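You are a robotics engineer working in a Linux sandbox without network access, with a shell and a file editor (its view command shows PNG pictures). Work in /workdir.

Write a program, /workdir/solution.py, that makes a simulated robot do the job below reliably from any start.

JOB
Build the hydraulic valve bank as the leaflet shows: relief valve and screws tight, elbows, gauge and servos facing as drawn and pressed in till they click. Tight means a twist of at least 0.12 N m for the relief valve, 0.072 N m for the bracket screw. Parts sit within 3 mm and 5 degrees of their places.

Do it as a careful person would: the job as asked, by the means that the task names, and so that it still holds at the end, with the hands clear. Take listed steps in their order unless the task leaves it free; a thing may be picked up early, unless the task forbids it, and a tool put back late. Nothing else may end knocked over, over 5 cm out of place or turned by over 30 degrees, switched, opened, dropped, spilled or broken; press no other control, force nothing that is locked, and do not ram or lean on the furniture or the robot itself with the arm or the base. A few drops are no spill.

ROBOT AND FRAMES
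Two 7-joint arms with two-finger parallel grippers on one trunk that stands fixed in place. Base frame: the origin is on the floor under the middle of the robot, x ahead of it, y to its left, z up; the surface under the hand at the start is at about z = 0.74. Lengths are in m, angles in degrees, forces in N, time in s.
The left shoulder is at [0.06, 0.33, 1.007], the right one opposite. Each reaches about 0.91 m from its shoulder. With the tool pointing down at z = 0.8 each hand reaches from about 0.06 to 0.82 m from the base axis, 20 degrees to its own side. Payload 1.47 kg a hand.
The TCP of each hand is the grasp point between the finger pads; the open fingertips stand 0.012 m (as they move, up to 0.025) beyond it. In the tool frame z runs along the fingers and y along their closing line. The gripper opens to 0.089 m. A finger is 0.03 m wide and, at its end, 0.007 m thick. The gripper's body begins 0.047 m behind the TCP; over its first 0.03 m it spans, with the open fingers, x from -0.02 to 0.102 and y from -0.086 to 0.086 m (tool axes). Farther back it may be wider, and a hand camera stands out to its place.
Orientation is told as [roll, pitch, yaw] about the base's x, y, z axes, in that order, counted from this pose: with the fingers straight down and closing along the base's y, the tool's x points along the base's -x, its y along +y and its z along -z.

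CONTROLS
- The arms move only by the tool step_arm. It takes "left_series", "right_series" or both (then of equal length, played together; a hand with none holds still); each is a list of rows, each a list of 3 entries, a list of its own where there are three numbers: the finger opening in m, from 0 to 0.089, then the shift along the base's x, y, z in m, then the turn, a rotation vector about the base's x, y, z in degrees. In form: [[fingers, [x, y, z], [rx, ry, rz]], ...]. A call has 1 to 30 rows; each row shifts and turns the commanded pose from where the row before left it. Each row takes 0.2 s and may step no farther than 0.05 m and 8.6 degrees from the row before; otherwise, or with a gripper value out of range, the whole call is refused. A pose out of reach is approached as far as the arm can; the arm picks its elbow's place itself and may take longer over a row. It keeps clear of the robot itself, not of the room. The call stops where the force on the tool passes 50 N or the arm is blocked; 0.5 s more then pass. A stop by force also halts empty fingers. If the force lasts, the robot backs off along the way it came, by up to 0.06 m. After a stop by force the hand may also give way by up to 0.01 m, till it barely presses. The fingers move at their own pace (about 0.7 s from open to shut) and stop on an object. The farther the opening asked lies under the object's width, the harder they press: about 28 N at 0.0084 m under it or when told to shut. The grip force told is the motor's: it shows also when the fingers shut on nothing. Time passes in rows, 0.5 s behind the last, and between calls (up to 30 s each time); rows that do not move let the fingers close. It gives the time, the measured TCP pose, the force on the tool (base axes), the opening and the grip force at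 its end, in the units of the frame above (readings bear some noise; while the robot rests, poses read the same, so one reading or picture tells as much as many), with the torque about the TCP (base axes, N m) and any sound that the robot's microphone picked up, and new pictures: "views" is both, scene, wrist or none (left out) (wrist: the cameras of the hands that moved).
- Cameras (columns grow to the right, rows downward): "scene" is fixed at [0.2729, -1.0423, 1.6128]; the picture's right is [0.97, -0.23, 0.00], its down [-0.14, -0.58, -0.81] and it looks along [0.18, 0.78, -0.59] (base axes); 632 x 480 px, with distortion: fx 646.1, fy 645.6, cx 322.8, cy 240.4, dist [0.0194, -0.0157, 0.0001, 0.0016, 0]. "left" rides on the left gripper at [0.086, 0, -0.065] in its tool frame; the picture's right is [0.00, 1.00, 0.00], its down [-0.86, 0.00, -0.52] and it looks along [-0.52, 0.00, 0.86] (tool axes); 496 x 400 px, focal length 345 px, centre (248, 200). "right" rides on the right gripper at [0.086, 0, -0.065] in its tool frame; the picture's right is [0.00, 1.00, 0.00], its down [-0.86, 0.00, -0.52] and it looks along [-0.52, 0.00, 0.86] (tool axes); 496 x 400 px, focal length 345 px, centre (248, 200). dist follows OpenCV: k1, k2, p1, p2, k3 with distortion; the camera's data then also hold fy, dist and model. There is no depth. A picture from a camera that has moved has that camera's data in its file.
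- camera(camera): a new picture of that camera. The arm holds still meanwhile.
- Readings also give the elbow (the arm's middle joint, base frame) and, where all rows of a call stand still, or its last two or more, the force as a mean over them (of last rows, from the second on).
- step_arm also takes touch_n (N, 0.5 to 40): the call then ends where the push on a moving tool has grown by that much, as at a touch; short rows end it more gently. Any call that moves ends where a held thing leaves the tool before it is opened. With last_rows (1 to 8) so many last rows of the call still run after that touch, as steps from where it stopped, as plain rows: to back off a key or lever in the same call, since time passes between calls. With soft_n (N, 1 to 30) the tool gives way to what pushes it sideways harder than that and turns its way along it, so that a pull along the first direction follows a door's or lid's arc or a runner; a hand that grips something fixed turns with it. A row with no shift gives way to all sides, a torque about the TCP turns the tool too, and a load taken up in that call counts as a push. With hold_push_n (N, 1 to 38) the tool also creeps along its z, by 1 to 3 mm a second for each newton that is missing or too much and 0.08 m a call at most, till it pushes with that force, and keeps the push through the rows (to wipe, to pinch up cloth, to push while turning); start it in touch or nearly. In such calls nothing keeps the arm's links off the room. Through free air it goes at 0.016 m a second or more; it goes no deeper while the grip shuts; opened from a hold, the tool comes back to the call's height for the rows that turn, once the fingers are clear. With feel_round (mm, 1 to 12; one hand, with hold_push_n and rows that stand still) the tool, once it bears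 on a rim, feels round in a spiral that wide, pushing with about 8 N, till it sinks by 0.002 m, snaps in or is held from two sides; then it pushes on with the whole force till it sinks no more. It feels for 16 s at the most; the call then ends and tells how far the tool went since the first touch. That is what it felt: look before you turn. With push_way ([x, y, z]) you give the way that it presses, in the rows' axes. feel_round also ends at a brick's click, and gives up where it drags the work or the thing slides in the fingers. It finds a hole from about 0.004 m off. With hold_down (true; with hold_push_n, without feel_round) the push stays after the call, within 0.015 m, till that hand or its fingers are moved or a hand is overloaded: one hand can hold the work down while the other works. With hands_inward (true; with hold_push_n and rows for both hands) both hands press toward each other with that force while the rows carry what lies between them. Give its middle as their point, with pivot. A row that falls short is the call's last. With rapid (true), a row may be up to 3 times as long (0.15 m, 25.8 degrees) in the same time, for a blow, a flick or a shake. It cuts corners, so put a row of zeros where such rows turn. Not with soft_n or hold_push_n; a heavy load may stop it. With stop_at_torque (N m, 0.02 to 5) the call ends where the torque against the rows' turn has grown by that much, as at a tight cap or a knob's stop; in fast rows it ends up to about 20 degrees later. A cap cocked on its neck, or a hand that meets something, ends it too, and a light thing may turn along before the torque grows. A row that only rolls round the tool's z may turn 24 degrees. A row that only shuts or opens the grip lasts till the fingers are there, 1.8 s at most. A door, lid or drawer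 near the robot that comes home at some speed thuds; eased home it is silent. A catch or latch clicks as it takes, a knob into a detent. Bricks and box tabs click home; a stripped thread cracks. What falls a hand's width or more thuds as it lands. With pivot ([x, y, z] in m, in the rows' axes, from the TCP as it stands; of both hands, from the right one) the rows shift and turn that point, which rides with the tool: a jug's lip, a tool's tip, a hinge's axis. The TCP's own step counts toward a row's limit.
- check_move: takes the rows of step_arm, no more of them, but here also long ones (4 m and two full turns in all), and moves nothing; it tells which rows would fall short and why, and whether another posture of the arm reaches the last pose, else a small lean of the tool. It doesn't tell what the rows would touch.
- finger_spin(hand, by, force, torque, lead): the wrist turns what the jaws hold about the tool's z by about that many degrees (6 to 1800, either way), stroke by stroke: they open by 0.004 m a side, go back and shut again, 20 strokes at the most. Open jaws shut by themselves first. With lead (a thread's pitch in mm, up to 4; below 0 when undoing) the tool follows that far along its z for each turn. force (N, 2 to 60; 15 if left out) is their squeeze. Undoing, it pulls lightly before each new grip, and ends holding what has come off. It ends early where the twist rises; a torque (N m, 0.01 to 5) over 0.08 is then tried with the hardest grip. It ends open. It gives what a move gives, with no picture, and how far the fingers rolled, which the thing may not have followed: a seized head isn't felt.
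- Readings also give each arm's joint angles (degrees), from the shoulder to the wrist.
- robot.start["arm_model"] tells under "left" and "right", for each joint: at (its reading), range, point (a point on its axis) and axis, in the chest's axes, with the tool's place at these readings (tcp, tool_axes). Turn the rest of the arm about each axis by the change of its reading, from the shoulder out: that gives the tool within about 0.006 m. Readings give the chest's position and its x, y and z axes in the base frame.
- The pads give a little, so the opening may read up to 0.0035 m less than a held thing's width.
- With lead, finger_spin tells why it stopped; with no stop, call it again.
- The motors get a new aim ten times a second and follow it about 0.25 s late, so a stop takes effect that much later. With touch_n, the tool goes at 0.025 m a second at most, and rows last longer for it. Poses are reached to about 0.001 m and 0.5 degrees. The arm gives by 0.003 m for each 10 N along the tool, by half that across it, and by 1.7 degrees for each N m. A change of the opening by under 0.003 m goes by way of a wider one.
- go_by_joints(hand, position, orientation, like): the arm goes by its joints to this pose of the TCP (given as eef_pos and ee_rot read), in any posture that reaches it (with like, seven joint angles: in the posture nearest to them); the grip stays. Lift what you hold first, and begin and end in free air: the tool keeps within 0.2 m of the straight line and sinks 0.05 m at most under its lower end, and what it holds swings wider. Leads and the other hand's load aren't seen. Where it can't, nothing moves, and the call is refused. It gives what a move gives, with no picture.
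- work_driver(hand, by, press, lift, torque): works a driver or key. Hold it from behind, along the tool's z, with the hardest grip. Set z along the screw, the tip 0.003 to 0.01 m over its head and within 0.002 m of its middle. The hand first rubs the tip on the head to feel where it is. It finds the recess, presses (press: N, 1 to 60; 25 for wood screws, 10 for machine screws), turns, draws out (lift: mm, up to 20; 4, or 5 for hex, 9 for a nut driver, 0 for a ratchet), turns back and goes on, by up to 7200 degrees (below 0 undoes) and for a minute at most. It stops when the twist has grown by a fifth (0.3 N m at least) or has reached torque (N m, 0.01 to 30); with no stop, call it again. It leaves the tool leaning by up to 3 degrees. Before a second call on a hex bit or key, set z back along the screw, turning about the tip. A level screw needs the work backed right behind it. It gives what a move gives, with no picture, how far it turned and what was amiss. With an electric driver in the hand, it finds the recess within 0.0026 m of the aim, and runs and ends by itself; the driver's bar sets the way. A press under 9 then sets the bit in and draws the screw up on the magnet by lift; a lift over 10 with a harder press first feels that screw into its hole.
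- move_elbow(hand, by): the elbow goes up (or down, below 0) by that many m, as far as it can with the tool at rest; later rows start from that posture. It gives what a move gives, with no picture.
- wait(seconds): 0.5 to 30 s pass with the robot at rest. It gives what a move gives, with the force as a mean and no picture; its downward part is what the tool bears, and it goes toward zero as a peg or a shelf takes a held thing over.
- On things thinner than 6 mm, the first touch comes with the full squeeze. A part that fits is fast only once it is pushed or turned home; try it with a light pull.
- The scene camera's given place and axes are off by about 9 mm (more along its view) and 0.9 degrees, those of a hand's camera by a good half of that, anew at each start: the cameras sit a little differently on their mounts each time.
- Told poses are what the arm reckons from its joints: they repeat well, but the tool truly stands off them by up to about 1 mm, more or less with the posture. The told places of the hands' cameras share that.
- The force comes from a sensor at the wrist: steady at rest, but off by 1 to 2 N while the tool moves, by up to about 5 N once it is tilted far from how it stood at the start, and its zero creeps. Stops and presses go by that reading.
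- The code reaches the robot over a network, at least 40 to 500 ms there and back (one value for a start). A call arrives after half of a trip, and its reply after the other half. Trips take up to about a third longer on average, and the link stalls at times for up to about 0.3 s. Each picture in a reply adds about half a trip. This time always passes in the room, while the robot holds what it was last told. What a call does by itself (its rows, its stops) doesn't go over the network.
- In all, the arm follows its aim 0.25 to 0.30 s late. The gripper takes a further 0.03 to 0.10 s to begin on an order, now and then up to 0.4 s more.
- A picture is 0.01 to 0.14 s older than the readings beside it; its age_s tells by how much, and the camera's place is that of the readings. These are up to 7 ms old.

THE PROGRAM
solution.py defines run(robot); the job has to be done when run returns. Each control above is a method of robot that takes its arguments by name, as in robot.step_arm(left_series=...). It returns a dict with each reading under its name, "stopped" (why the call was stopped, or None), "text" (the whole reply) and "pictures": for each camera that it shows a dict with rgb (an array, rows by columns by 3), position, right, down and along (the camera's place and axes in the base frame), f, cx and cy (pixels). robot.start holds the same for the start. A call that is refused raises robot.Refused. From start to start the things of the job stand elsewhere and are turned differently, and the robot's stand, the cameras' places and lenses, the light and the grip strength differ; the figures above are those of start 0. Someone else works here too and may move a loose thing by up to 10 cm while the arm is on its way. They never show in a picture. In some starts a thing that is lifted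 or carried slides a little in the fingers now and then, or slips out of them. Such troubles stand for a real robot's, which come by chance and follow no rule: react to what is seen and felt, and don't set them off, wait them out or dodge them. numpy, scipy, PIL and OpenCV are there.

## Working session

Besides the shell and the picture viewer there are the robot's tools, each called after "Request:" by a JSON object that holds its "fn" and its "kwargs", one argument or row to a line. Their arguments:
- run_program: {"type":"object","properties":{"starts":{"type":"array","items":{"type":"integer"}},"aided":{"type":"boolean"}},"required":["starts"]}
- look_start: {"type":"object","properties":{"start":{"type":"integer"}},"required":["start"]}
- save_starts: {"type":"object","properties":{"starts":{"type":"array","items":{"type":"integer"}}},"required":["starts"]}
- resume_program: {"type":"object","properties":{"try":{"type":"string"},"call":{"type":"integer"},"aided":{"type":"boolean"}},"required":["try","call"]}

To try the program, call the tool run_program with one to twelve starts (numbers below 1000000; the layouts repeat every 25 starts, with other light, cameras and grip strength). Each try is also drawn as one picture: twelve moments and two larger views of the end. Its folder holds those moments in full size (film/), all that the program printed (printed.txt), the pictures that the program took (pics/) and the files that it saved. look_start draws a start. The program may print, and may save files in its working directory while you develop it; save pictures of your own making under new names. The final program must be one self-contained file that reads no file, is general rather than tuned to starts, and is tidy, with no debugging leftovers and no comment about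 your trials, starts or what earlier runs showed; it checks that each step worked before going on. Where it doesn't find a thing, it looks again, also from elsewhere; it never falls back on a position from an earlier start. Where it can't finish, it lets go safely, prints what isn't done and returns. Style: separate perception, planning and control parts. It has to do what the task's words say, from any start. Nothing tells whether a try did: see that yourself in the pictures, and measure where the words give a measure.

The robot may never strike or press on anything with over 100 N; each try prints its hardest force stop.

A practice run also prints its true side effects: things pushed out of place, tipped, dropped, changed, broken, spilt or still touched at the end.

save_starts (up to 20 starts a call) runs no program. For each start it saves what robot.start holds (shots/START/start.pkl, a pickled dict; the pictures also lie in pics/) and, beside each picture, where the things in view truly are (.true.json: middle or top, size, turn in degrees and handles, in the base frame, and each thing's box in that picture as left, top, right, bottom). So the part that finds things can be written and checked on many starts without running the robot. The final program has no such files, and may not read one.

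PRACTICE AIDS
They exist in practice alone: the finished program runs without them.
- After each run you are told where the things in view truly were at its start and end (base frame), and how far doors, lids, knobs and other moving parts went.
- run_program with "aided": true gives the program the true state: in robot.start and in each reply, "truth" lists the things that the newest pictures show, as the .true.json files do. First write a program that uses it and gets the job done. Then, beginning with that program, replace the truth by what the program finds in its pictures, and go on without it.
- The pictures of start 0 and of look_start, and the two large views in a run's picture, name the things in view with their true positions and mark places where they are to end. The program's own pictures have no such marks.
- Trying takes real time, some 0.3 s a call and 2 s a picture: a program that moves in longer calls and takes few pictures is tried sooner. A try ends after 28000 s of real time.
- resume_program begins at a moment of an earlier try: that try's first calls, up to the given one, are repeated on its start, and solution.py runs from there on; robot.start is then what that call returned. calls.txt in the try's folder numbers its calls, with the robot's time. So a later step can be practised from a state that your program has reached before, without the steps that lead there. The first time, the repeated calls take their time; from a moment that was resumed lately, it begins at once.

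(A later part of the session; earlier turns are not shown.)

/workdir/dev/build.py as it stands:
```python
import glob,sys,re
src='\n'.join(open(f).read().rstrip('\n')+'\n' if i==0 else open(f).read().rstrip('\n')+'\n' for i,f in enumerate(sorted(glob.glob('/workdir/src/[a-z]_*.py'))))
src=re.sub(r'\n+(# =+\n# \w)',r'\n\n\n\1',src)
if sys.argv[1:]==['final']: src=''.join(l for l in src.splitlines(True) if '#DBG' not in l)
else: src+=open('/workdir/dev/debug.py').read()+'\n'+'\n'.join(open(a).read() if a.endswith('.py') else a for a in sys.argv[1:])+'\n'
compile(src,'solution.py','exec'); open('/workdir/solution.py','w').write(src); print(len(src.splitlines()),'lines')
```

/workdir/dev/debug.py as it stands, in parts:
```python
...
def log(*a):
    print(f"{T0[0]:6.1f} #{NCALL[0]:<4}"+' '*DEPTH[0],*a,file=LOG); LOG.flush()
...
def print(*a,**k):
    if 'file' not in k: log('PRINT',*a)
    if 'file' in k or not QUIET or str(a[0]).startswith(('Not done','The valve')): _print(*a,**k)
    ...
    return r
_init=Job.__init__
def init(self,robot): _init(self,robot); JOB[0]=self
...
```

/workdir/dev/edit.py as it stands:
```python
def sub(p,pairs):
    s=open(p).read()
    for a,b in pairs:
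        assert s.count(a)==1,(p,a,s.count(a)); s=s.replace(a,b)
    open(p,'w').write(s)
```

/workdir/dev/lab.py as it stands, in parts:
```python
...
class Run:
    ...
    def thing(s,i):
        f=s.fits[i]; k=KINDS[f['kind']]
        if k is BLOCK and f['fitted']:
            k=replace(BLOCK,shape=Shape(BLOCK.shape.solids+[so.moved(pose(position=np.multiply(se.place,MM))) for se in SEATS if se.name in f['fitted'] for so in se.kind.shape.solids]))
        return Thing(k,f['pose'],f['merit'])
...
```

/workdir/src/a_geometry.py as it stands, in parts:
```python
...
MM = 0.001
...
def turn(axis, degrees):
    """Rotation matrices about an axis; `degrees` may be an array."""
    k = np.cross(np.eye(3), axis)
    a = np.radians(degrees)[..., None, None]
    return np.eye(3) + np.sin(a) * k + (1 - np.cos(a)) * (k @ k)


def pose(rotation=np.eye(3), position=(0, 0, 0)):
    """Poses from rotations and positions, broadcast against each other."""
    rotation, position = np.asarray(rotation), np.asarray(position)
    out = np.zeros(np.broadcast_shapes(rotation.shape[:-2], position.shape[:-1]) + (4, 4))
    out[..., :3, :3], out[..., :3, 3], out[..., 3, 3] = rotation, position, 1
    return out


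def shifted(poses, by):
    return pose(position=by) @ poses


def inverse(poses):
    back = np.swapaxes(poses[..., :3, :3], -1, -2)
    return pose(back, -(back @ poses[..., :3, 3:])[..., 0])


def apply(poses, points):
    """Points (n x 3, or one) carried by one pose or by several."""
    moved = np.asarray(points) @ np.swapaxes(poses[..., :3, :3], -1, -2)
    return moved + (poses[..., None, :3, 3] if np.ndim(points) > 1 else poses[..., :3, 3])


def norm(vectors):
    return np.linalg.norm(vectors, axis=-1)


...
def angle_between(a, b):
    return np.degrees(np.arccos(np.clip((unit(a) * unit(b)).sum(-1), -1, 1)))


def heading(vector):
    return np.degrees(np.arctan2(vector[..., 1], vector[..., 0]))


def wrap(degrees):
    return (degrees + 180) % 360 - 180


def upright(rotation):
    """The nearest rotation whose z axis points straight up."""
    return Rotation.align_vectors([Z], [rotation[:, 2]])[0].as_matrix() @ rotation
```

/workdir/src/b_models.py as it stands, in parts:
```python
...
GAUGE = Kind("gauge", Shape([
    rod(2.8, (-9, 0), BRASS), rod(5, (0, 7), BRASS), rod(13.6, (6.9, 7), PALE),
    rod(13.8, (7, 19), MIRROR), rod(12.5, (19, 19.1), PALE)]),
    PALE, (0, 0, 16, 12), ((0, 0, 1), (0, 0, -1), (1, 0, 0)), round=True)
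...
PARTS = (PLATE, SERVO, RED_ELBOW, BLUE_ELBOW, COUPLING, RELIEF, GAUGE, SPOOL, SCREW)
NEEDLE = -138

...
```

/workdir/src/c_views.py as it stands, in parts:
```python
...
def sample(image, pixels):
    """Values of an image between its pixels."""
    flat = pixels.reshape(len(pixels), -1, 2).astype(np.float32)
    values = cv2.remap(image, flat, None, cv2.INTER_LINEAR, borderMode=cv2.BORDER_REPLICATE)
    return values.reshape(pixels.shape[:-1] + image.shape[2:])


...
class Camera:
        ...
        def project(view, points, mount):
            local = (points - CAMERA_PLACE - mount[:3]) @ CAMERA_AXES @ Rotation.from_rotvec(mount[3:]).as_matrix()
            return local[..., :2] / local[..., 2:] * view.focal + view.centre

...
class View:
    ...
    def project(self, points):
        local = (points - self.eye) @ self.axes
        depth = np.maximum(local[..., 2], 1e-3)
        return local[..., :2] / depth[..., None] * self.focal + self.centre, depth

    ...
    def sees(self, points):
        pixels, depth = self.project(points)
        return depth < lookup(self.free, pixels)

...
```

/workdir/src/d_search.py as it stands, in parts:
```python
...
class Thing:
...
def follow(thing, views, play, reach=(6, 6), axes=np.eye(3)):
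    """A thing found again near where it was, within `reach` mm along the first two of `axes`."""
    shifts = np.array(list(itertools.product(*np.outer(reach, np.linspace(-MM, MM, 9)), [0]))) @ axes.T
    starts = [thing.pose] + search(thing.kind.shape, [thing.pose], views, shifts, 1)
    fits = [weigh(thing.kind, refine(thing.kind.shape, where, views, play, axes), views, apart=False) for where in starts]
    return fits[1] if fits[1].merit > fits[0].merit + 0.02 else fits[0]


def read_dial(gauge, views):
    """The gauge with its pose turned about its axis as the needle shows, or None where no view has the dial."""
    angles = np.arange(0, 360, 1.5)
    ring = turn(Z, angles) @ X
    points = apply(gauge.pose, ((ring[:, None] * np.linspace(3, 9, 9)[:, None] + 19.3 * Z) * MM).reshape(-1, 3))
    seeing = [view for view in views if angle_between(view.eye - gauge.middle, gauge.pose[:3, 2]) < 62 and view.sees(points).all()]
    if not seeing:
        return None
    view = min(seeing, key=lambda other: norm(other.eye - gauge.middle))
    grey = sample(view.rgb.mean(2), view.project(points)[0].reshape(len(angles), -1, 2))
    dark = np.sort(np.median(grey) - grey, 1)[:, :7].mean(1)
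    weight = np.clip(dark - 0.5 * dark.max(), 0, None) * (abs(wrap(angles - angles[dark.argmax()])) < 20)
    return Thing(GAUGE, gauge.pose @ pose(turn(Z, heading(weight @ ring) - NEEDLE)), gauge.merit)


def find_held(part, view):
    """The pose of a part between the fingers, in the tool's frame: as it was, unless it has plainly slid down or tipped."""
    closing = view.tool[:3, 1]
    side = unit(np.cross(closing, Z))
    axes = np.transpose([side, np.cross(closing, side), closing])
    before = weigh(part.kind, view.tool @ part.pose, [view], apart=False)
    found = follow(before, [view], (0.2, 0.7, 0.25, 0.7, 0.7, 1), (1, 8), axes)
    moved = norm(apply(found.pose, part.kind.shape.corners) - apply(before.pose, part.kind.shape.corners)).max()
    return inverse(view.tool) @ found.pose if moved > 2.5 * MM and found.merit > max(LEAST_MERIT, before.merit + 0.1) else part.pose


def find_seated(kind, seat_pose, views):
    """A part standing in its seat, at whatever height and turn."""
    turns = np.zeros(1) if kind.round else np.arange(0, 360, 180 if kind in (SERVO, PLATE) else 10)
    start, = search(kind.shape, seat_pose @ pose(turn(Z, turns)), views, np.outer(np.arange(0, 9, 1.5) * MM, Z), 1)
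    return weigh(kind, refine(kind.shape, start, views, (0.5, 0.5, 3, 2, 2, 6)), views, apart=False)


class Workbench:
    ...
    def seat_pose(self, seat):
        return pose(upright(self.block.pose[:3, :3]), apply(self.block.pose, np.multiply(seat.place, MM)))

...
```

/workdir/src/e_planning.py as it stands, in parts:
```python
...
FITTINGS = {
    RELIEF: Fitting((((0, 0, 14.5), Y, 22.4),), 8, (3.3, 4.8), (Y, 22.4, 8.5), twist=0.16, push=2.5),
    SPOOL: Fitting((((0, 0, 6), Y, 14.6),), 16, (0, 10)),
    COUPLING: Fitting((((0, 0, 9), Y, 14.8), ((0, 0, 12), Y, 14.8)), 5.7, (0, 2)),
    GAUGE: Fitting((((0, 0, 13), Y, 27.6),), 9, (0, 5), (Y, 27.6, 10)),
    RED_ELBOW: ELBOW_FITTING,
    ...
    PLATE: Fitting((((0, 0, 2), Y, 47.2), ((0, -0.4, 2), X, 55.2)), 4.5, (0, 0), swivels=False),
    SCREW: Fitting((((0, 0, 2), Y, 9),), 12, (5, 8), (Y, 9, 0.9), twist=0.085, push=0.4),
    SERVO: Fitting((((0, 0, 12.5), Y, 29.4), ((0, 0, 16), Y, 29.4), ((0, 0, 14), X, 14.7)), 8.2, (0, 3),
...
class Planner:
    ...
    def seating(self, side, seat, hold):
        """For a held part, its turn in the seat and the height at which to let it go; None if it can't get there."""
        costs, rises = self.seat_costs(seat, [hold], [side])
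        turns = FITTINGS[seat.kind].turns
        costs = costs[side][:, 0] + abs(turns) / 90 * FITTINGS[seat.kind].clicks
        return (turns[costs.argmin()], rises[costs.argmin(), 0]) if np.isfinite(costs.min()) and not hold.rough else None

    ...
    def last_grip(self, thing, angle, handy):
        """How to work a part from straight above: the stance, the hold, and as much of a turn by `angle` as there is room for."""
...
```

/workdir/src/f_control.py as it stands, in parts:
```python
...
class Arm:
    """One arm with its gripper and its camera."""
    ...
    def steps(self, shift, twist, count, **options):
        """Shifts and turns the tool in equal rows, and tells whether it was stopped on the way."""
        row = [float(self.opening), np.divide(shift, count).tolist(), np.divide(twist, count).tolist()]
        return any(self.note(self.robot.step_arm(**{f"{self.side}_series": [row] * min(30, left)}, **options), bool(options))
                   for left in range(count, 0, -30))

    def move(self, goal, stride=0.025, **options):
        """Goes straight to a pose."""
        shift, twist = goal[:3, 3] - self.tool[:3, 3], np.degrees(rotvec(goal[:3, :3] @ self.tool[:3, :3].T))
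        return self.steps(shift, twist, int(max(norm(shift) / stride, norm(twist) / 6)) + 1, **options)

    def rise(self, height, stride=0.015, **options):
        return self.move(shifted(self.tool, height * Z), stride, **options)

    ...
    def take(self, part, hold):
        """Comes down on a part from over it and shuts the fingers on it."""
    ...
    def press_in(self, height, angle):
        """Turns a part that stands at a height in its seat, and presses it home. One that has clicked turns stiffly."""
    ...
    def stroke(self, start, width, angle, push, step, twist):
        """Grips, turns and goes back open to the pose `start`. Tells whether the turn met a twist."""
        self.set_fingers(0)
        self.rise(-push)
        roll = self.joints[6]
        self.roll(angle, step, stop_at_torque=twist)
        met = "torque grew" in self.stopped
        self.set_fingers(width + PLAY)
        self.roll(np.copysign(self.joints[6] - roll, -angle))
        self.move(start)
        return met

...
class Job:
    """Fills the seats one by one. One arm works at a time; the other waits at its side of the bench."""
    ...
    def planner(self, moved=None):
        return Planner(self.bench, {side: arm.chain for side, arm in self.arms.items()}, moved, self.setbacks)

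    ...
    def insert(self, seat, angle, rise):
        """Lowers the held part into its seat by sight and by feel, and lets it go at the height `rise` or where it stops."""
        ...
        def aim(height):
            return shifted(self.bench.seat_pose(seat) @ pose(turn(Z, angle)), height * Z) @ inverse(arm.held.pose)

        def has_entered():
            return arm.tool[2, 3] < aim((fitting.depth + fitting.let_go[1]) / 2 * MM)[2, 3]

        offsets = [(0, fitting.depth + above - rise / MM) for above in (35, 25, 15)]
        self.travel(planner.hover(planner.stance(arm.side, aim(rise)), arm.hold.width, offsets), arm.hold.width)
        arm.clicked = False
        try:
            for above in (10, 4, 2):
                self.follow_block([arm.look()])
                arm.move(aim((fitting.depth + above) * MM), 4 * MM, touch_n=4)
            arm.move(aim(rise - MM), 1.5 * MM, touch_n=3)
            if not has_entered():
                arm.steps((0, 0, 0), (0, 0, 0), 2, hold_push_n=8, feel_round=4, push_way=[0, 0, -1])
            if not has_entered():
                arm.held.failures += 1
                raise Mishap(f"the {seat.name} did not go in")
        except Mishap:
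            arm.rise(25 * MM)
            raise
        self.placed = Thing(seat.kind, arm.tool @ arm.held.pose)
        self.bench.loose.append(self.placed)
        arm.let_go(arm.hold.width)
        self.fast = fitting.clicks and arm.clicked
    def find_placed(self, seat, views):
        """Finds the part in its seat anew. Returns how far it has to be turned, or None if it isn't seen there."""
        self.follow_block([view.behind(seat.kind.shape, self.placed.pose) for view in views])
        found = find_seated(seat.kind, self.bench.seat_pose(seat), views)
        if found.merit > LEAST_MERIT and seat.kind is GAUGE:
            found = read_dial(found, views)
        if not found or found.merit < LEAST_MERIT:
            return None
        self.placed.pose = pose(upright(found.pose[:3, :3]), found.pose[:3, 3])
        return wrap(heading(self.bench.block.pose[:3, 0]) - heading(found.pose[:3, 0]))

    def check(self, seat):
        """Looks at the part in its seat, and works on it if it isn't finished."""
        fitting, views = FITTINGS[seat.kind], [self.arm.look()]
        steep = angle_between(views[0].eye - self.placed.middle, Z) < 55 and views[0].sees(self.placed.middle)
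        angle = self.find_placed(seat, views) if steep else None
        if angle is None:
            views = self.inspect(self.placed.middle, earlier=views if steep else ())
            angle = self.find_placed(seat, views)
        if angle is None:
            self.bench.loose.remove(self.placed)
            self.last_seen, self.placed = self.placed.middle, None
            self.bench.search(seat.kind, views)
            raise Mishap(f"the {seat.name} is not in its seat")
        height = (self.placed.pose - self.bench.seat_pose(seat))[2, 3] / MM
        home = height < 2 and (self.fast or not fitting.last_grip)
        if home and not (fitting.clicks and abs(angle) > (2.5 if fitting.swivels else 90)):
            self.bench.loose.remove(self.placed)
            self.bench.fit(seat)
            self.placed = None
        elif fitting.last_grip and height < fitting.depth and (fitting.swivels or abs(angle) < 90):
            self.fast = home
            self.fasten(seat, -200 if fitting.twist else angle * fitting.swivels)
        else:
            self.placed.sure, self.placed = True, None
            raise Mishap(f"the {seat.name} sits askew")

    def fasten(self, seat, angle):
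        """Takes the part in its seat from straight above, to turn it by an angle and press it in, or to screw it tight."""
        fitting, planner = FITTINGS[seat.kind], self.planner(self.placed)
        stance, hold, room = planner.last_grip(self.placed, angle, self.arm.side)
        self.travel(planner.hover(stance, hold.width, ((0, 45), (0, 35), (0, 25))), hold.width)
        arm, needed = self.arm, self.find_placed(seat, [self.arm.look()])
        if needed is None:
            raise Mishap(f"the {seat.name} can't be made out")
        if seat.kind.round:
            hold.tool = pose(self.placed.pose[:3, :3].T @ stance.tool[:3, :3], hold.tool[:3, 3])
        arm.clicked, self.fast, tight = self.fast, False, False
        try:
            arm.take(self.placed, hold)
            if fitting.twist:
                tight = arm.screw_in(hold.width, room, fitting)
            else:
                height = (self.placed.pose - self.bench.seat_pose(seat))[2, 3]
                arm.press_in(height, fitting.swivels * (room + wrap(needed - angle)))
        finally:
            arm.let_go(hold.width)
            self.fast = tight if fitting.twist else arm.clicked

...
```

View /workdir/tmp/a.png

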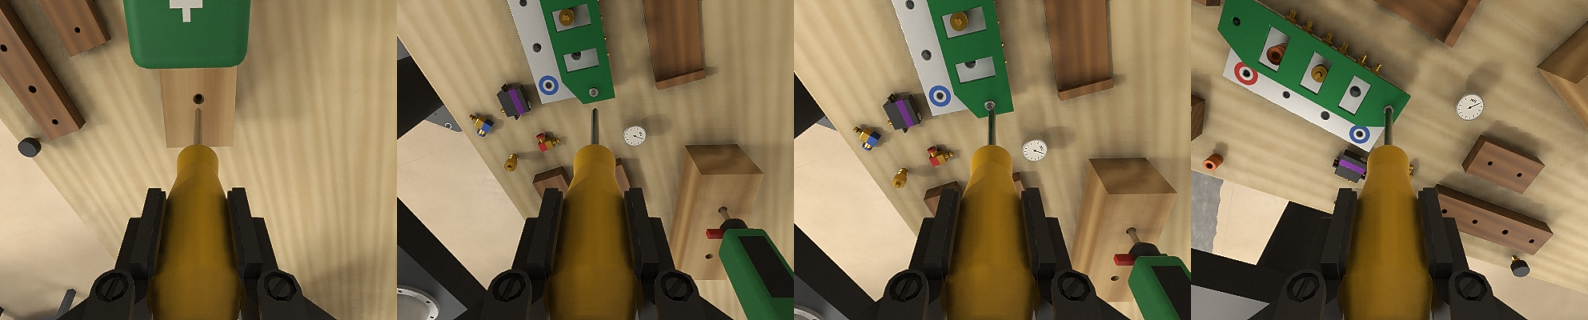

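```bash
cd /workdir && cat > tmp/e.py <<'EOF'
import sys; sys.path.insert(0,'dev')
from edit import sub
s=open('src/d_search.py').read()
a=s.index('def read_dial'); b=s.index('def find_held')
s=s[:a]+'''def read_dial(gauge, views):
    """The gauge with its pose turned about its axis as the needle shows, or None where no view has the dial."""
    def darkness(points):
        return -sample(grey, view.project(apply(gauge.pose, (points + 19.1 * Z) * MM))[0])

    angles = np.arange(0, 360, 1.0)
    ring = turn(Z, angles) @ X
    seeing = [view for view in views if angle_between(view.eye - gauge.middle, gauge.pose[:3, 2]) < 62
              and view.sees(apply(gauge.pose, (10 * ring + 19.1 * Z) * MM)).all()]
    if not seeing:
        return None
    view = min(seeing, key=lambda other: norm(other.eye - gauge.middle))
    grey, patch = view.rgb.mean(2), np.mgrid[-4:4:0.05, -4:4:0.05, 0:1].reshape(3, 160, 160).T
    hub = patch.reshape(-1, 3)[cv2.GaussianBlur(darkness(patch), (0, 0), 12).argmax()]
    dark = darkness(hub + ring[:, None] * np.linspace(4, 10, 13)[:, None])
    dark = np.sort(dark - np.median(dark), 1)[:, :11].mean(1)
    weight = np.clip(dark - 0.4 * dark.max(), 0, None) * (abs(wrap(angles - angles[dark.argmax()])) < 15)
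    return Thing(GAUGE, gauge.pose @ pose(turn(Z, heading(weight @ ring) - NEEDLE)), gauge.merit, gauge.support)


'''+s[b:]
open('src/d_search.py','w').write(s)
sub('src/d_search.py',[
('''    return fits[1] if fits[1].merit > fits[0].merit + 0.02 else fits[0]
''','''    found = fits[1] if fits[1].merit > fits[0].merit + 0.02 else fits[0]
    if thing.kind.round:
        found.pose[:3, :3] = pointed(thing.pose[:3, :3], found.pose[:3, 2])
    return found
'''),
('''(0.5, 0.5, 3, 2, 2, 6)''','''(0.5, 0.5, 3, 0.3, 0.3, 6)'''),
('pose(upright(self.block','pose(pointed(self.block'),
])
sub('src/a_geometry.py',[('''def upright(rotation):
    """The nearest rotation whose z axis points straight up."""
    return Rotation.align_vectors([Z], [rotation[:, 2]])''','''def pointed(rotation, way=Z):
    """The nearest rotation whose z axis points the given way."""
    return Rotation.align_vectors([way], [rotation[:, 2]])''')])
sub('src/f_control.py',[('pose(upright(found','pose(pointed(found'),
('''            arm.move(aim(rise - MM), 1.5 * MM, touch_n=3)
            if not has_entered():
                arm.steps((0, 0, 0), (0, 0, 0), 2, hold_push_n=8,''','''            arm.move(aim(rise - MM), 1.5 * MM, touch_n=3)
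            if not has_entered():
                arm.rise(aim(rise - MM)[2, 3] - arm.tool[2, 3], 1.5 * MM, touch_n=3)
            if not has_entered():
                arm.steps((0, 0, 0), (0, 0, 0), 2, hold_push_n=5,'''),
])
EOF
python tmp/e.py; grep -n upright src/*.py dev/*.py; cat > tmp/t.py <<'EOF'
exec(open('dev/lab.py').read())
for name in ('029_start0','028_start0'):
  R=Run(name)
  for i,f in enumerate(R.fits):
    if f['kind']=='gauge' and f['tag']=='seated':
        vs=[R.view(n) for n in f['views']]; b=R.thing(i-1); seat=pose(pointed(b.pose[:3,:3]),apply(b.pose,[-.021,0,0]))
        g=read_dial(find_seated(GAUGE,seat,vs),vs); tr={t['name']:t for t in vs[-1].truth}
        print(i,round(g.merit,2),(inverse(seat)@g.pose)[:3,3]*1000, round(wrap(heading(g.pose[:3,0])-tr['pressure gauge']['yaw']),1), round(wrap(heading(b.pose[:3,0])-tr['valve block']['yaw']),1))
EOF
python tmp/t.py
```

```text
3 0.99 [-0.1   0.2  -0.25] -1.2 -0.3
5 0.99 [0.05 0.09 0.53] -0.9 -0.3
7 0.98 [-0.03 -0.22 -0.26] -0.8 -0.2
9 0.99 [ 0.06  0.02 -0.58] -1.3 -0.3
11 0.99 [ 0.06 -0.1  -0.35] 0.1 -0.3
13 0.99 [-0.11  0.02 -0.56] -0.5 -0.3
15 0.99 [ 0.02  0.09 -0.7 ] -0.6 -0.4
17 0.99 [ 0.03  0.05 -0.65] -0.3 -0.3
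19 0.99 [ 0.02 -0.03 -0.36] -0.8 -0.1
21 0.99 [ 0.01 -0.02 -0.58] -0.8 -0.1
23 0.99 [ 0.05 -0.02 -0.39] -1.1 -0.7
25 0.99 [ 0.11  0.12 -0.76] -0.9 -0.7
27 0.98 [ 0.09 -0.07 -0.4 ] -0.8 -0.3
141 0.99 [-0.32  0.28 -0.88] -0.8 0.2
143 0.99 [-0.12  0.35 -0.42] -0.5 0.2
148 0.99 [ 0.06  0.04 -1.56] 0.1 0.1
150 0.98 [-0.1  -0.01 -0.57] -0.6 0.0
152 0.99 [ 0.18 -0.76 -0.66] -0.8 -0.2
154 0.98 [-0.12  0.28 -1.14] -0.4 -0.1
159 0.99 [ 0.09  0.11 -0.91] -0.5 -0.3
161 0.98 [-0.05  0.24 -1.02] -0.4 -0.5
167 0.99 [ 0.15  0.2  -1.41] -0.8 -0.1
169 0.98 [-0.15  0.24 -0.41] -0.6 -0.2
```

```bash
cd /workdir && cat > tmp/e.py <<'EOF'
import sys; sys.path.insert(0,'dev')
from edit import sub
sub('src/b_models.py',[('NEEDLE = -138','NEEDLE = -138.6')])
sub('src/e_planning.py',[('(Y, 9, 0.9), twist','(Y, 9, 1), twist'),
('''abs(turns) / 90 * FITTINGS[seat.kind].clicks''','''np.sqrt(abs(turns) / 30) * FITTINGS[seat.kind].clicks''')])
sub('src/f_control.py',[
('''        met = "torque grew" in self.stopped
''','''        met = "torque grew" in self.stopped and self.gap > width / 2
'''),
('''        fitting, planner = FITTINGS[seat.kind], self.planner(self.placed)
        stance, hold, room = planner.last_grip(self.placed, angle, self.arm.side)
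''','''        fitting, planner = FITTINGS[seat.kind], self.planner(self.placed)

        def target():
            return Thing(seat.kind, shifted(self.placed.pose, -self.height(seat) * Z * bool(fitting.twist)))

        stance, hold, room = planner.last_grip(target(), angle, self.arm.side)
'''),
('''            arm.take(self.placed, hold)
''','''            arm.take(target(), hold)
'''),
('''                height = (self.placed.pose - self.bench.seat_pose(seat))[2, 3]
                arm.press_in(height, ''','''                arm.press_in(self.height(seat), '''),
('''        height = (self.placed.pose - self.bench.seat_pose(seat))[2, 3] / MM
''','''        height = self.height(seat) / MM
'''),
('''    def check(self, seat):''','''    def height(self, seat):
        return (self.placed.pose - self.bench.seat_pose(seat))[2, 3]

    def check(self, seat):'''),
])
sub('dev/debug.py',[('_init=Job.__init__','''_stroke=Arm.stroke
def stroke(self,start,width,angle,push,step,twist):
    r=_stroke(self,start,width,angle,push,step,twist)
    if (r or step<10) and 'truth' in self.robot.start:
        self.robot.camera(camera=self.side); log('  STROKE',twist,r,[(t['name'][:7],t['yaw'],t['centre'][2]) for t in TRUTH['now'] if t['name'] in ('valve block','bracket screw' if width<.015 else 'relief valve')])
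    return r
Arm.stroke=stroke
_init=Job.__init__''')])
EOF
python tmp/e.py; python dev/build.py "MOST_STEPS=16"
```

```text
2025 lines
```

Request:
{"fn": "run_program", "kwargs": {
  "starts": [0,7,8,17,19,23,1,2],
  "aided": true
}}

```text
start 0: the program ran to its end; ended at 633 s after 328 calls; force stops 0; side effects: none; picture: runs/030_start0/film.png
truly, at the start (base frame, m): valve block middle [0.564, -0.005, 0.767], turned -96.0 degrees; valve spool middle [0.537, 0.166, 0.756], turned 146.0 degrees; shaft coupling middle [0.725, 0.225, 0.748], turned -162.0 degrees; valve spool middle [0.475, 0.078, 0.756], turned 41.0 degrees; shaft coupling middle [0.476, 0.313, 0.748], turned 82.0 degrees; valve spool middle [0.441, -0.011, 0.756], turned -161.0 degrees; shaft coupling middle [0.729, 0.261, 0.748], turned -128.0 degrees; servo plate middle [0.67, -0.013, 0.754], turned -88.0 degrees; valve servo middle [0.538, 0.255, 0.747], turned 45.0 degrees; valve servo middle [0.608, 0.338, 0.747], turned -63.0 degrees; valve servo middle [0.651, 0.248, 0.758], turned -14.0 degrees; red elbow middle [0.409, -0.084, 0.746], turned 10.0 degrees; blue elbow middle [0.404, -0.342, 0.746], turned -90.0 degrees; pressure gauge middle [0.517, -0.307, 0.754], turned 82.0 degrees; relief valve middle [0.413, -0.196, 0.754], turned -171.0 degrees; bracket screw middle [0.559, -0.317, 0.748], turned -111.0 degrees
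truly, at the end (base frame, m): valve block middle [0.564, -0.005, 0.767], turned -96.0 degrees; valve spool middle [0.57, -0.042, 0.761], turned -31.0 degrees; shaft coupling middle [0.577, 0.03, 0.78], turned 54.0 degrees; shaft coupling middle [0.57, -0.043, 0.78], turned -104.0 degrees; shaft coupling middle [0.574, -0.007, 0.78], turned -165.0 degrees; servo plate middle [0.67, -0.013, 0.754], turned -88.0 degrees; valve servo middle [0.538, 0.255, 0.747], turned 45.0 degrees; valve servo middle [0.608, 0.338, 0.747], turned -63.0 degrees; valve servo middle [0.651, 0.248, 0.758], turned -14.0 degrees; blue elbow middle [0.534, -0.062, 0.767], turned 104.0 degrees; pressure gauge middle [0.517, -0.307, 0.754], turned 82.0 degrees; relief valve middle [0.533, -0.023, 0.767], turned -144.0 degrees; bracket screw middle [0.559, -0.317, 0.748], turned -111.0 degrees; quick coupler middle [0.471, -0.574, 0.756], turned -100.0 degrees; lifting magnet middle [0.47, -0.675, 0.762], turned -90.0 degrees; breaker attachment middle [0.597, -0.646, 0.756], turned -35.0 degrees
Not done: blue elbow, red elbow, gauge, servo plate, bracket screw 1, bracket screw 2, servo 1, servo 2, servo 3

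start 7: the program ran to its end; ended at 2346 s after 1238 calls; force stops 0; side effects: none; picture: runs/030_start7/film.png
truly, at the start (base frame, m): valve block middle [0.565, 0.037, 0.767], turned -95.0 degrees; valve spool middle [0.403, 0.204, 0.756], turned 148.0 degrees; shaft coupling middle [0.477, 0.338, 0.748], turned -123.0 degrees; valve spool middle [0.689, 0.164, 0.756], turned 96.0 degrees; shaft coupling middle [0.464, 0.071, 0.748], turned 30.0 degrees; valve spool middle [0.436, -0.098, 0.756], turned 9.0 degrees; shaft coupling middle [0.683, 0.096, 0.748], turned -103.0 degrees; servo plate middle [0.673, -0.02, 0.754], turned -95.0 degrees; valve servo middle [0.55, 0.355, 0.747], turned -163.0 degrees; valve servo middle [0.475, -0.026, 0.747], turned 174.0 degrees; valve servo middle [0.734, 0.329, 0.747], turned 15.0 degrees; red elbow middle [0.493, -0.089, 0.746], turned -98.0 degrees; blue elbow middle [0.419, -0.038, 0.746], turned 22.0 degrees; pressure gauge middle [0.6, -0.111, 0.754], turned 98.0 degrees; relief valve middle [0.419, -0.304, 0.754], turned -90.0 degrees; bracket screw middle [0.754, 0.033, 0.748], turned 10.0 degrees
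truly, at the end (base frame, m): quick coupler middle [0.471, -0.574, 0.756], turned -100.0 degrees; lifting magnet middle [0.47, -0.675, 0.762], turned -90.0 degrees; breaker attachment middle [0.597, -0.646, 0.756], turned -35.0 degrees
Not done: servo 1

start 8: the program ran to its end; ended at 1719 s after 1019 calls; force stops 0; side effects: none; picture: runs/030_start8/film.png
truly, at the start (base frame, m): valve block middle [0.542, -0.022, 0.767], turned 79.0 degrees; valve spool middle [0.425, 0.173, 0.756], turned -62.0 degrees; shaft coupling middle [0.64, 0.064, 0.748], turned 59.0 degrees; valve spool middle [0.438, 0.302, 0.756], turned 144.0 degrees; shaft coupling middle [0.7, 0.199, 0.748], turned 38.0 degrees; valve spool middle [0.5, 0.308, 0.756], turned -103.0 degrees; shaft coupling middle [0.513, -0.147, 0.748], turned -100.0 degrees; servo plate middle [0.672, -0.044, 0.754], turned -92.0 degrees; valve servo middle [0.594, 0.336, 0.747], turned -113.0 degrees; valve servo middle [0.55, 0.179, 0.747], turned -46.0 degrees; valve servo middle [0.675, 0.278, 0.747], turned 107.0 degrees; red elbow middle [0.53, -0.294, 0.746], turned 170.0 degrees; blue elbow middle [0.694, -0.168, 0.746], turned 52.0 degrees; pressure gauge middle [0.41, -0.043, 0.754], turned 67.0 degrees; relief valve middle [0.436, -0.405, 0.754], turned 143.0 degrees; bracket screw middle [0.487, -0.38, 0.748], turned 177.0 degrees
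truly, at the end (base frame, m): valve servo middle [0.594, 0.336, 0.747], turned -113.0 degrees; valve servo middle [0.675, 0.278, 0.747], turned 107.0 degrees; quick coupler middle [0.471, -0.624, 0.756], turned -100.0 degrees; lifting magnet middle [0.47, -0.725, 0.762], turned -90.0 degrees; breaker attachment middle [0.597, -0.696, 0.756], turned -35.0 degrees; cross screwdriver middle [0.631, -0.341, 0.841], turned -92.0 degrees
Not done: bracket screw 2, servo 1, servo 2, servo 3

start 17: the program ran to its end; ended at 618 s after 291 calls; force stops 0; side effects: none; picture: runs/030_start17/film.png
truly, at the start (base frame, m): valve block middle [0.558, 0.068, 0.767], turned -102.0 degrees; valve spool middle [0.663, 0.327, 0.756], turned -85.0 degrees; shaft coupling middle [0.672, 0.189, 0.748], turned 89.0 degrees; valve spool middle [0.714, 0.157, 0.756], turned -170.0 degrees; shaft coupling middle [0.717, 0.398, 0.748], turned -17.0 degrees; valve spool middle [0.433, 0.105, 0.756], turned -56.0 degrees; shaft coupling middle [0.417, 0.258, 0.748], turned -58.0 degrees; servo plate middle [0.694, 0.052, 0.754], turned -89.0 degrees; valve servo middle [0.595, 0.232, 0.767], turned 71.0 degrees; valve servo middle [0.502, 0.426, 0.747], turned -13.0 degrees; valve servo middle [0.71, 0.265, 0.747], turned -77.0 degrees; red elbow middle [0.469, -0.009, 0.746], turned 47.0 degrees; blue elbow middle [0.592, -0.184, 0.746], turned -128.0 degrees; pressure gauge middle [0.714, -0.066, 0.754], turned 83.0 degrees; relief valve middle [0.492, -0.31, 0.754], turned -40.0 degrees; bracket screw middle [0.454, -0.06, 0.748], turned -111.0 degrees
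truly, at the end (base frame, m): servo plate middle [0.694, 0.052, 0.754], turned -89.0 degrees; valve servo middle [0.502, 0.426, 0.747], turned -13.0 degrees; valve servo middle [0.71, 0.265, 0.747], turned -77.0 degrees; blue elbow middle [0.576, -0.171, 0.746], turned -168.0 degrees; pressure gauge middle [0.714, -0.066, 0.754], turned 83.0 degrees; bracket screw middle [0.412, 0.158, 0.748], turned -75.0 degrees; lifting magnet middle [0.47, -0.625, 0.762], turned -90.0 degrees; quick coupler middle [0.471, -0.524, 0.756], turned -100.0 degrees; breaker attachment middle [0.597, -0.596, 0.756], turned -35.0 degrees
Not done: blue elbow, red elbow, gauge, servo plate, bracket screw 1, bracket screw 2, servo 1, servo 2, servo 3

start 19: the program ran to its end; ended at 1361 s after 668 calls; force stops 0; side effects: none; picture: runs/030_start19/film.png
truly, at the start (base frame, m): valve block middle [0.658, 0.013, 0.767], turned 87.0 degrees; valve spool middle [0.783, 0.256, 0.756], turned -22.0 degrees; shaft coupling middle [0.794, 0.158, 0.748], turned -85.0 degrees; valve spool middle [0.505, -0.004, 0.756], turned 109.0 degrees; shaft coupling middle [0.63, 0.153, 0.748], turned 71.0 degrees; valve spool middle [0.526, 0.337, 0.756], turned -5.0 degrees; shaft coupling middle [0.589, -0.056, 0.748], turned 8.0 degrees; servo plate middle [0.806, -0.032, 0.754], turned -99.0 degrees; valve servo middle [0.797, 0.096, 0.747], turned -42.0 degrees; valve servo middle [0.543, 0.057, 0.747], turned 52.0 degrees; valve servo middle [0.568, -0.004, 0.747], turned -168.0 degrees; red elbow middle [0.525, -0.15, 0.746], turned 86.0 degrees; blue elbow middle [0.626, -0.305, 0.746], turned -44.0 degrees; pressure gauge middle [0.511, -0.319, 0.754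], turned -135.0 degrees; relief valve middle [0.598, -0.369, 0.754], turned -158.0 degrees; bracket screw middle [0.499, 0.129, 0.748], turned -152.0 degrees
truly, at the end (base frame, m): valve block middle [0.659, 0.013, 0.767], turned 88.0 degrees; valve spool middle [0.65, 0.014, 0.761], turned -26.0 degrees; shaft coupling middle [0.651, 0.049, 0.78], turned 20.0 degrees; valve spool middle [0.648, -0.022, 0.761], turned 67.0 degrees; shaft coupling middle [0.65, 0.013, 0.78], turned 59.0 degrees; valve spool middle [0.651, 0.049, 0.761], turned -131.0 degrees; shaft coupling middle [0.649, -0.022, 0.78], turned -135.0 degrees; servo plate middle [0.806, -0.032, 0.754], turned -99.0 degrees; valve servo middle [0.797, 0.096, 0.747], turned -42.0 degrees; valve servo middle [0.543, 0.057, 0.747], turned 52.0 degrees; valve servo middle [0.568, -0.004, 0.747], turned -168.0 degrees; red elbow middle [0.69, -0.049, 0.766], turned 88.0 degrees; blue elbow middle [0.694, 0.073, 0.766], turned 88.0 degrees; pressure gauge middle [0.687, -0.009, 0.766], turned 134.0 degrees; relief valve middle [0.688, 0.033, 0.767], turned -126.0 degrees; bracket screw middle [0.499, 0.129, 0.748], turned -152.0 degrees
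Not done: gauge, servo plate, bracket screw 1, bracket screw 2, servo 1, servo 2, servo 3

start 23: the program ran to its end; ended at 1049 s after 576 calls; force stops 0; side effects: none; picture: runs/030_start23/film.png
truly, at the start (base frame, m): valve block middle [0.604, 0.042, 0.767], turned 8.0 degrees; valve spool middle [0.523, 0.12, 0.756], turned -17.0 degrees; shaft coupling middle [0.783, 0.383, 0.748], turned -128.0 degrees; valve spool middle [0.764, 0.267, 0.756], turned 46.0 degrees; shaft coupling middle [0.612, 0.157, 0.748], turned -97.0 degrees; valve spool middle [0.531, 0.173, 0.756], turned -119.0 degrees; shaft coupling middle [0.572, 0.403, 0.748], turned 5.0 degrees; servo plate middle [0.79, 0.045, 0.754], turned -79.0 degrees; valve servo middle [0.639, 0.407, 0.747], turned 150.0 degrees; valve servo middle [0.812, 0.207, 0.747], turned -138.0 degrees; valve servo middle [0.752, 0.331, 0.757], turned -87.0 degrees; red elbow middle [0.622, -0.073, 0.746], turned -4.0 degrees; blue elbow middle [0.515, -0.062, 0.746], turned -120.0 degrees; pressure gauge middle [0.827, -0.073, 0.754], turned -39.0 degrees; relief valve middle [0.591, -0.288, 0.754], turned 46.0 degrees; bracket screw middle [0.521, -0.163, 0.748], turned 120.0 degrees
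truly, at the end (base frame, m): valve block middle [0.61, 0.045, 0.767], turned -5.0 degrees; valve spool middle [0.575, 0.058, 0.761], turned 145.0 degrees; shaft coupling middle [0.646, 0.052, 0.78], turned 70.0 degrees; valve spool middle [0.647, 0.052, 0.761], turned -174.0 degrees; shaft coupling middle [0.575, 0.058, 0.78], turned 55.0 degrees; valve spool middle [0.611, 0.055, 0.761], turned 25.0 degrees; shaft coupling middle [0.611, 0.054, 0.78], turned 55.0 degrees; servo plate middle [0.79, 0.045, 0.754], turned -79.0 degrees; valve servo middle [0.639, 0.407, 0.747], turned 150.0 degrees; valve servo middle [0.812, 0.207, 0.747], turned -138.0 degrees; valve servo middle [0.752, 0.331, 0.757], turned -87.0 degrees; red elbow middle [0.546, 0.018, 0.766], turned -6.0 degrees; blue elbow middle [0.668, 0.007, 0.766], turned -6.0 degrees; pressure gauge middle [0.586, 0.019, 0.766], turned 8.0 degrees; relief valve middle [0.628, 0.015, 0.767], turned 89.0 degrees; bracket screw middle [0.521, -0.163, 0.748], turned 120.0 degrees
Not done: gauge, servo plate, bracket screw 1, bracket screw 2, servo 1, servo 2, servo 3

start 1: the program ran to its end; ended at 949 s after 543 calls; force stops 0; side effects: none; picture: runs/030_start1/film.png
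truly, at the start (base frame, m): valve block middle [0.601, -0.065, 0.767], turned -89.0 degrees; valve spool middle [0.613, 0.074, 0.756], turned -48.0 degrees; shaft coupling middle [0.737, 0.139, 0.748], turned -124.0 degrees; valve spool middle [0.588, 0.269, 0.756], turned 43.0 degrees; shaft coupling middle [0.718, 0.098, 0.748], turned -119.0 degrees; valve spool middle [0.654, 0.289, 0.756], turned 118.0 degrees; shaft coupling middle [0.799, 0.044, 0.748], turned 81.0 degrees; servo plate middle [0.715, -0.041, 0.754], turned -66.0 degrees; valve servo middle [0.501, -0.063, 0.747], turned -166.0 degrees; valve servo middle [0.492, 0.04, 0.747], turned -50.0 degrees; valve servo middle [0.625, 0.322, 0.747], turned -86.0 degrees; red elbow middle [0.623, -0.395, 0.746], turned 10.0 degrees; blue elbow middle [0.471, -0.15, 0.746], turned 80.0 degrees; pressure gauge middle [0.509, -0.334, 0.754], turned 115.0 degrees; relief valve middle [0.649, -0.28, 0.754], turned -83.0 degrees; bracket screw middle [0.513, -0.433, 0.748], turned -116.0 degrees
truly, at the end (base frame, m): valve block middle [0.599, -0.071, 0.767], turned -96.0 degrees; shaft coupling middle [0.605, -0.107, 0.78], turned -140.0 degrees; shaft coupling middle [0.612, -0.035, 0.78], turned 142.0 degrees; shaft coupling middle [0.608, -0.071, 0.78], turned -10.0 degrees; servo plate middle [0.715, -0.041, 0.754], turned -66.0 degrees; valve servo middle [0.501, -0.063, 0.747], turned -166.0 degrees; valve servo middle [0.492, 0.04, 0.747], turned -50.0 degrees; valve servo middle [0.625, 0.322, 0.747], turned -86.0 degrees; red elbow middle [0.572, -0.007, 0.766], turned -95.0 degrees; blue elbow middle [0.56, -0.128, 0.766], turned -95.0 degrees; pressure gauge middle [0.577, -0.42, 0.754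], turned 85.0 degrees; relief valve middle [0.569, -0.089, 0.767], turned -140.0 degrees; bracket screw middle [0.513, -0.433, 0.748], turned -116.0 degrees; quick coupler middle [0.521, -0.624, 0.756], turned -100.0 degrees; lifting magnet middle [0.52, -0.725, 0.762], turned -90.0 degrees; breaker attachment middle [0.647, -0.696, 0.756], turned -35.0 degrees
truly, parts that move: way bar (green end pushed in: it drives in; red: o slides from -5 (shut) to 5 (open) mm: 5 at the start, 5 to 5 on the way, 5 at the end
Not done: gauge, servo plate, bracket screw 1, bracket screw 2, servo 1, servo 2, servo 3

start 2: the program ran to its end; ended at 1330 s after 751 calls; force stops 0; side effects: none; picture: runs/030_start2/film.png
truly, at the start (base frame, m): valve block middle [0.55, -0.067, 0.767], turned -112.0 degrees; valve spool middle [0.662, 0.279, 0.756], turned 44.0 degrees; shaft coupling middle [0.726, 0.232, 0.748], turned 123.0 degrees; valve spool middle [0.664, 0.06, 0.756], turned -101.0 degrees; shaft coupling middle [0.539, 0.317, 0.748], turned -32.0 degrees; valve spool middle [0.667, 0.182, 0.756], turned 133.0 degrees; shaft coupling middle [0.549, 0.204, 0.748], turned -43.0 degrees; servo plate middle [0.692, -0.07, 0.754], turned -108.0 degrees; valve servo middle [0.731, 0.168, 0.747], turned -161.0 degrees; valve servo middle [0.539, 0.134, 0.747], turned -47.0 degrees; valve servo middle [0.427, -0.063, 0.747], turned 81.0 degrees; red elbow middle [0.508, -0.372, 0.746], turned -147.0 degrees; blue elbow middle [0.546, -0.366, 0.746], turned -141.0 degrees; pressure gauge middle [0.407, -0.384, 0.754], turned 116.0 degrees; relief valve middle [0.515, -0.326, 0.754], turned -17.0 degrees; bracket screw middle [0.607, 0.066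, 0.748], turned 4.0 degrees
truly, at the end (base frame, m): valve block middle [0.541, -0.152, 0.767], turned 156.0 degrees; valve spool middle [0.504, -0.147, 0.761], turned 82.0 degrees; shaft coupling middle [0.537, -0.161, 0.78], turned -2.0 degrees; valve spool middle [0.57, -0.175, 0.761], turned -61.0 degrees; shaft coupling middle [0.505, -0.147, 0.78], turned -36.0 degrees; valve spool middle [0.537, -0.161, 0.761], turned -76.0 degrees; shaft coupling middle [0.57, -0.176, 0.78], turned 136.0 degrees; servo plate middle [0.692, -0.07, 0.754], turned -108.0 degrees; valve servo middle [0.427, -0.063, 0.747], turned 81.0 degrees; red elbow middle [0.61, -0.147, 0.766], turned 156.0 degrees; blue elbow middle [0.498, -0.097, 0.766], turned 159.0 degrees; pressure gauge middle [0.572, -0.135, 0.766], turned 175.0 degrees; relief valve middle [0.533, -0.118, 0.767], turned 52.0 degrees; bracket screw middle [0.454, -0.38, 0.748], turned -150.0 degrees; quick coupler middle [0.471, -0.624, 0.756], turned -100.0 degrees; lifting magnet middle [0.47, -0.725, 0.762], turned -90.0 degrees
Not done: gauge, servo plate, bracket screw 1, bracket screw 2, servo 1, servo 2, servo 3
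```

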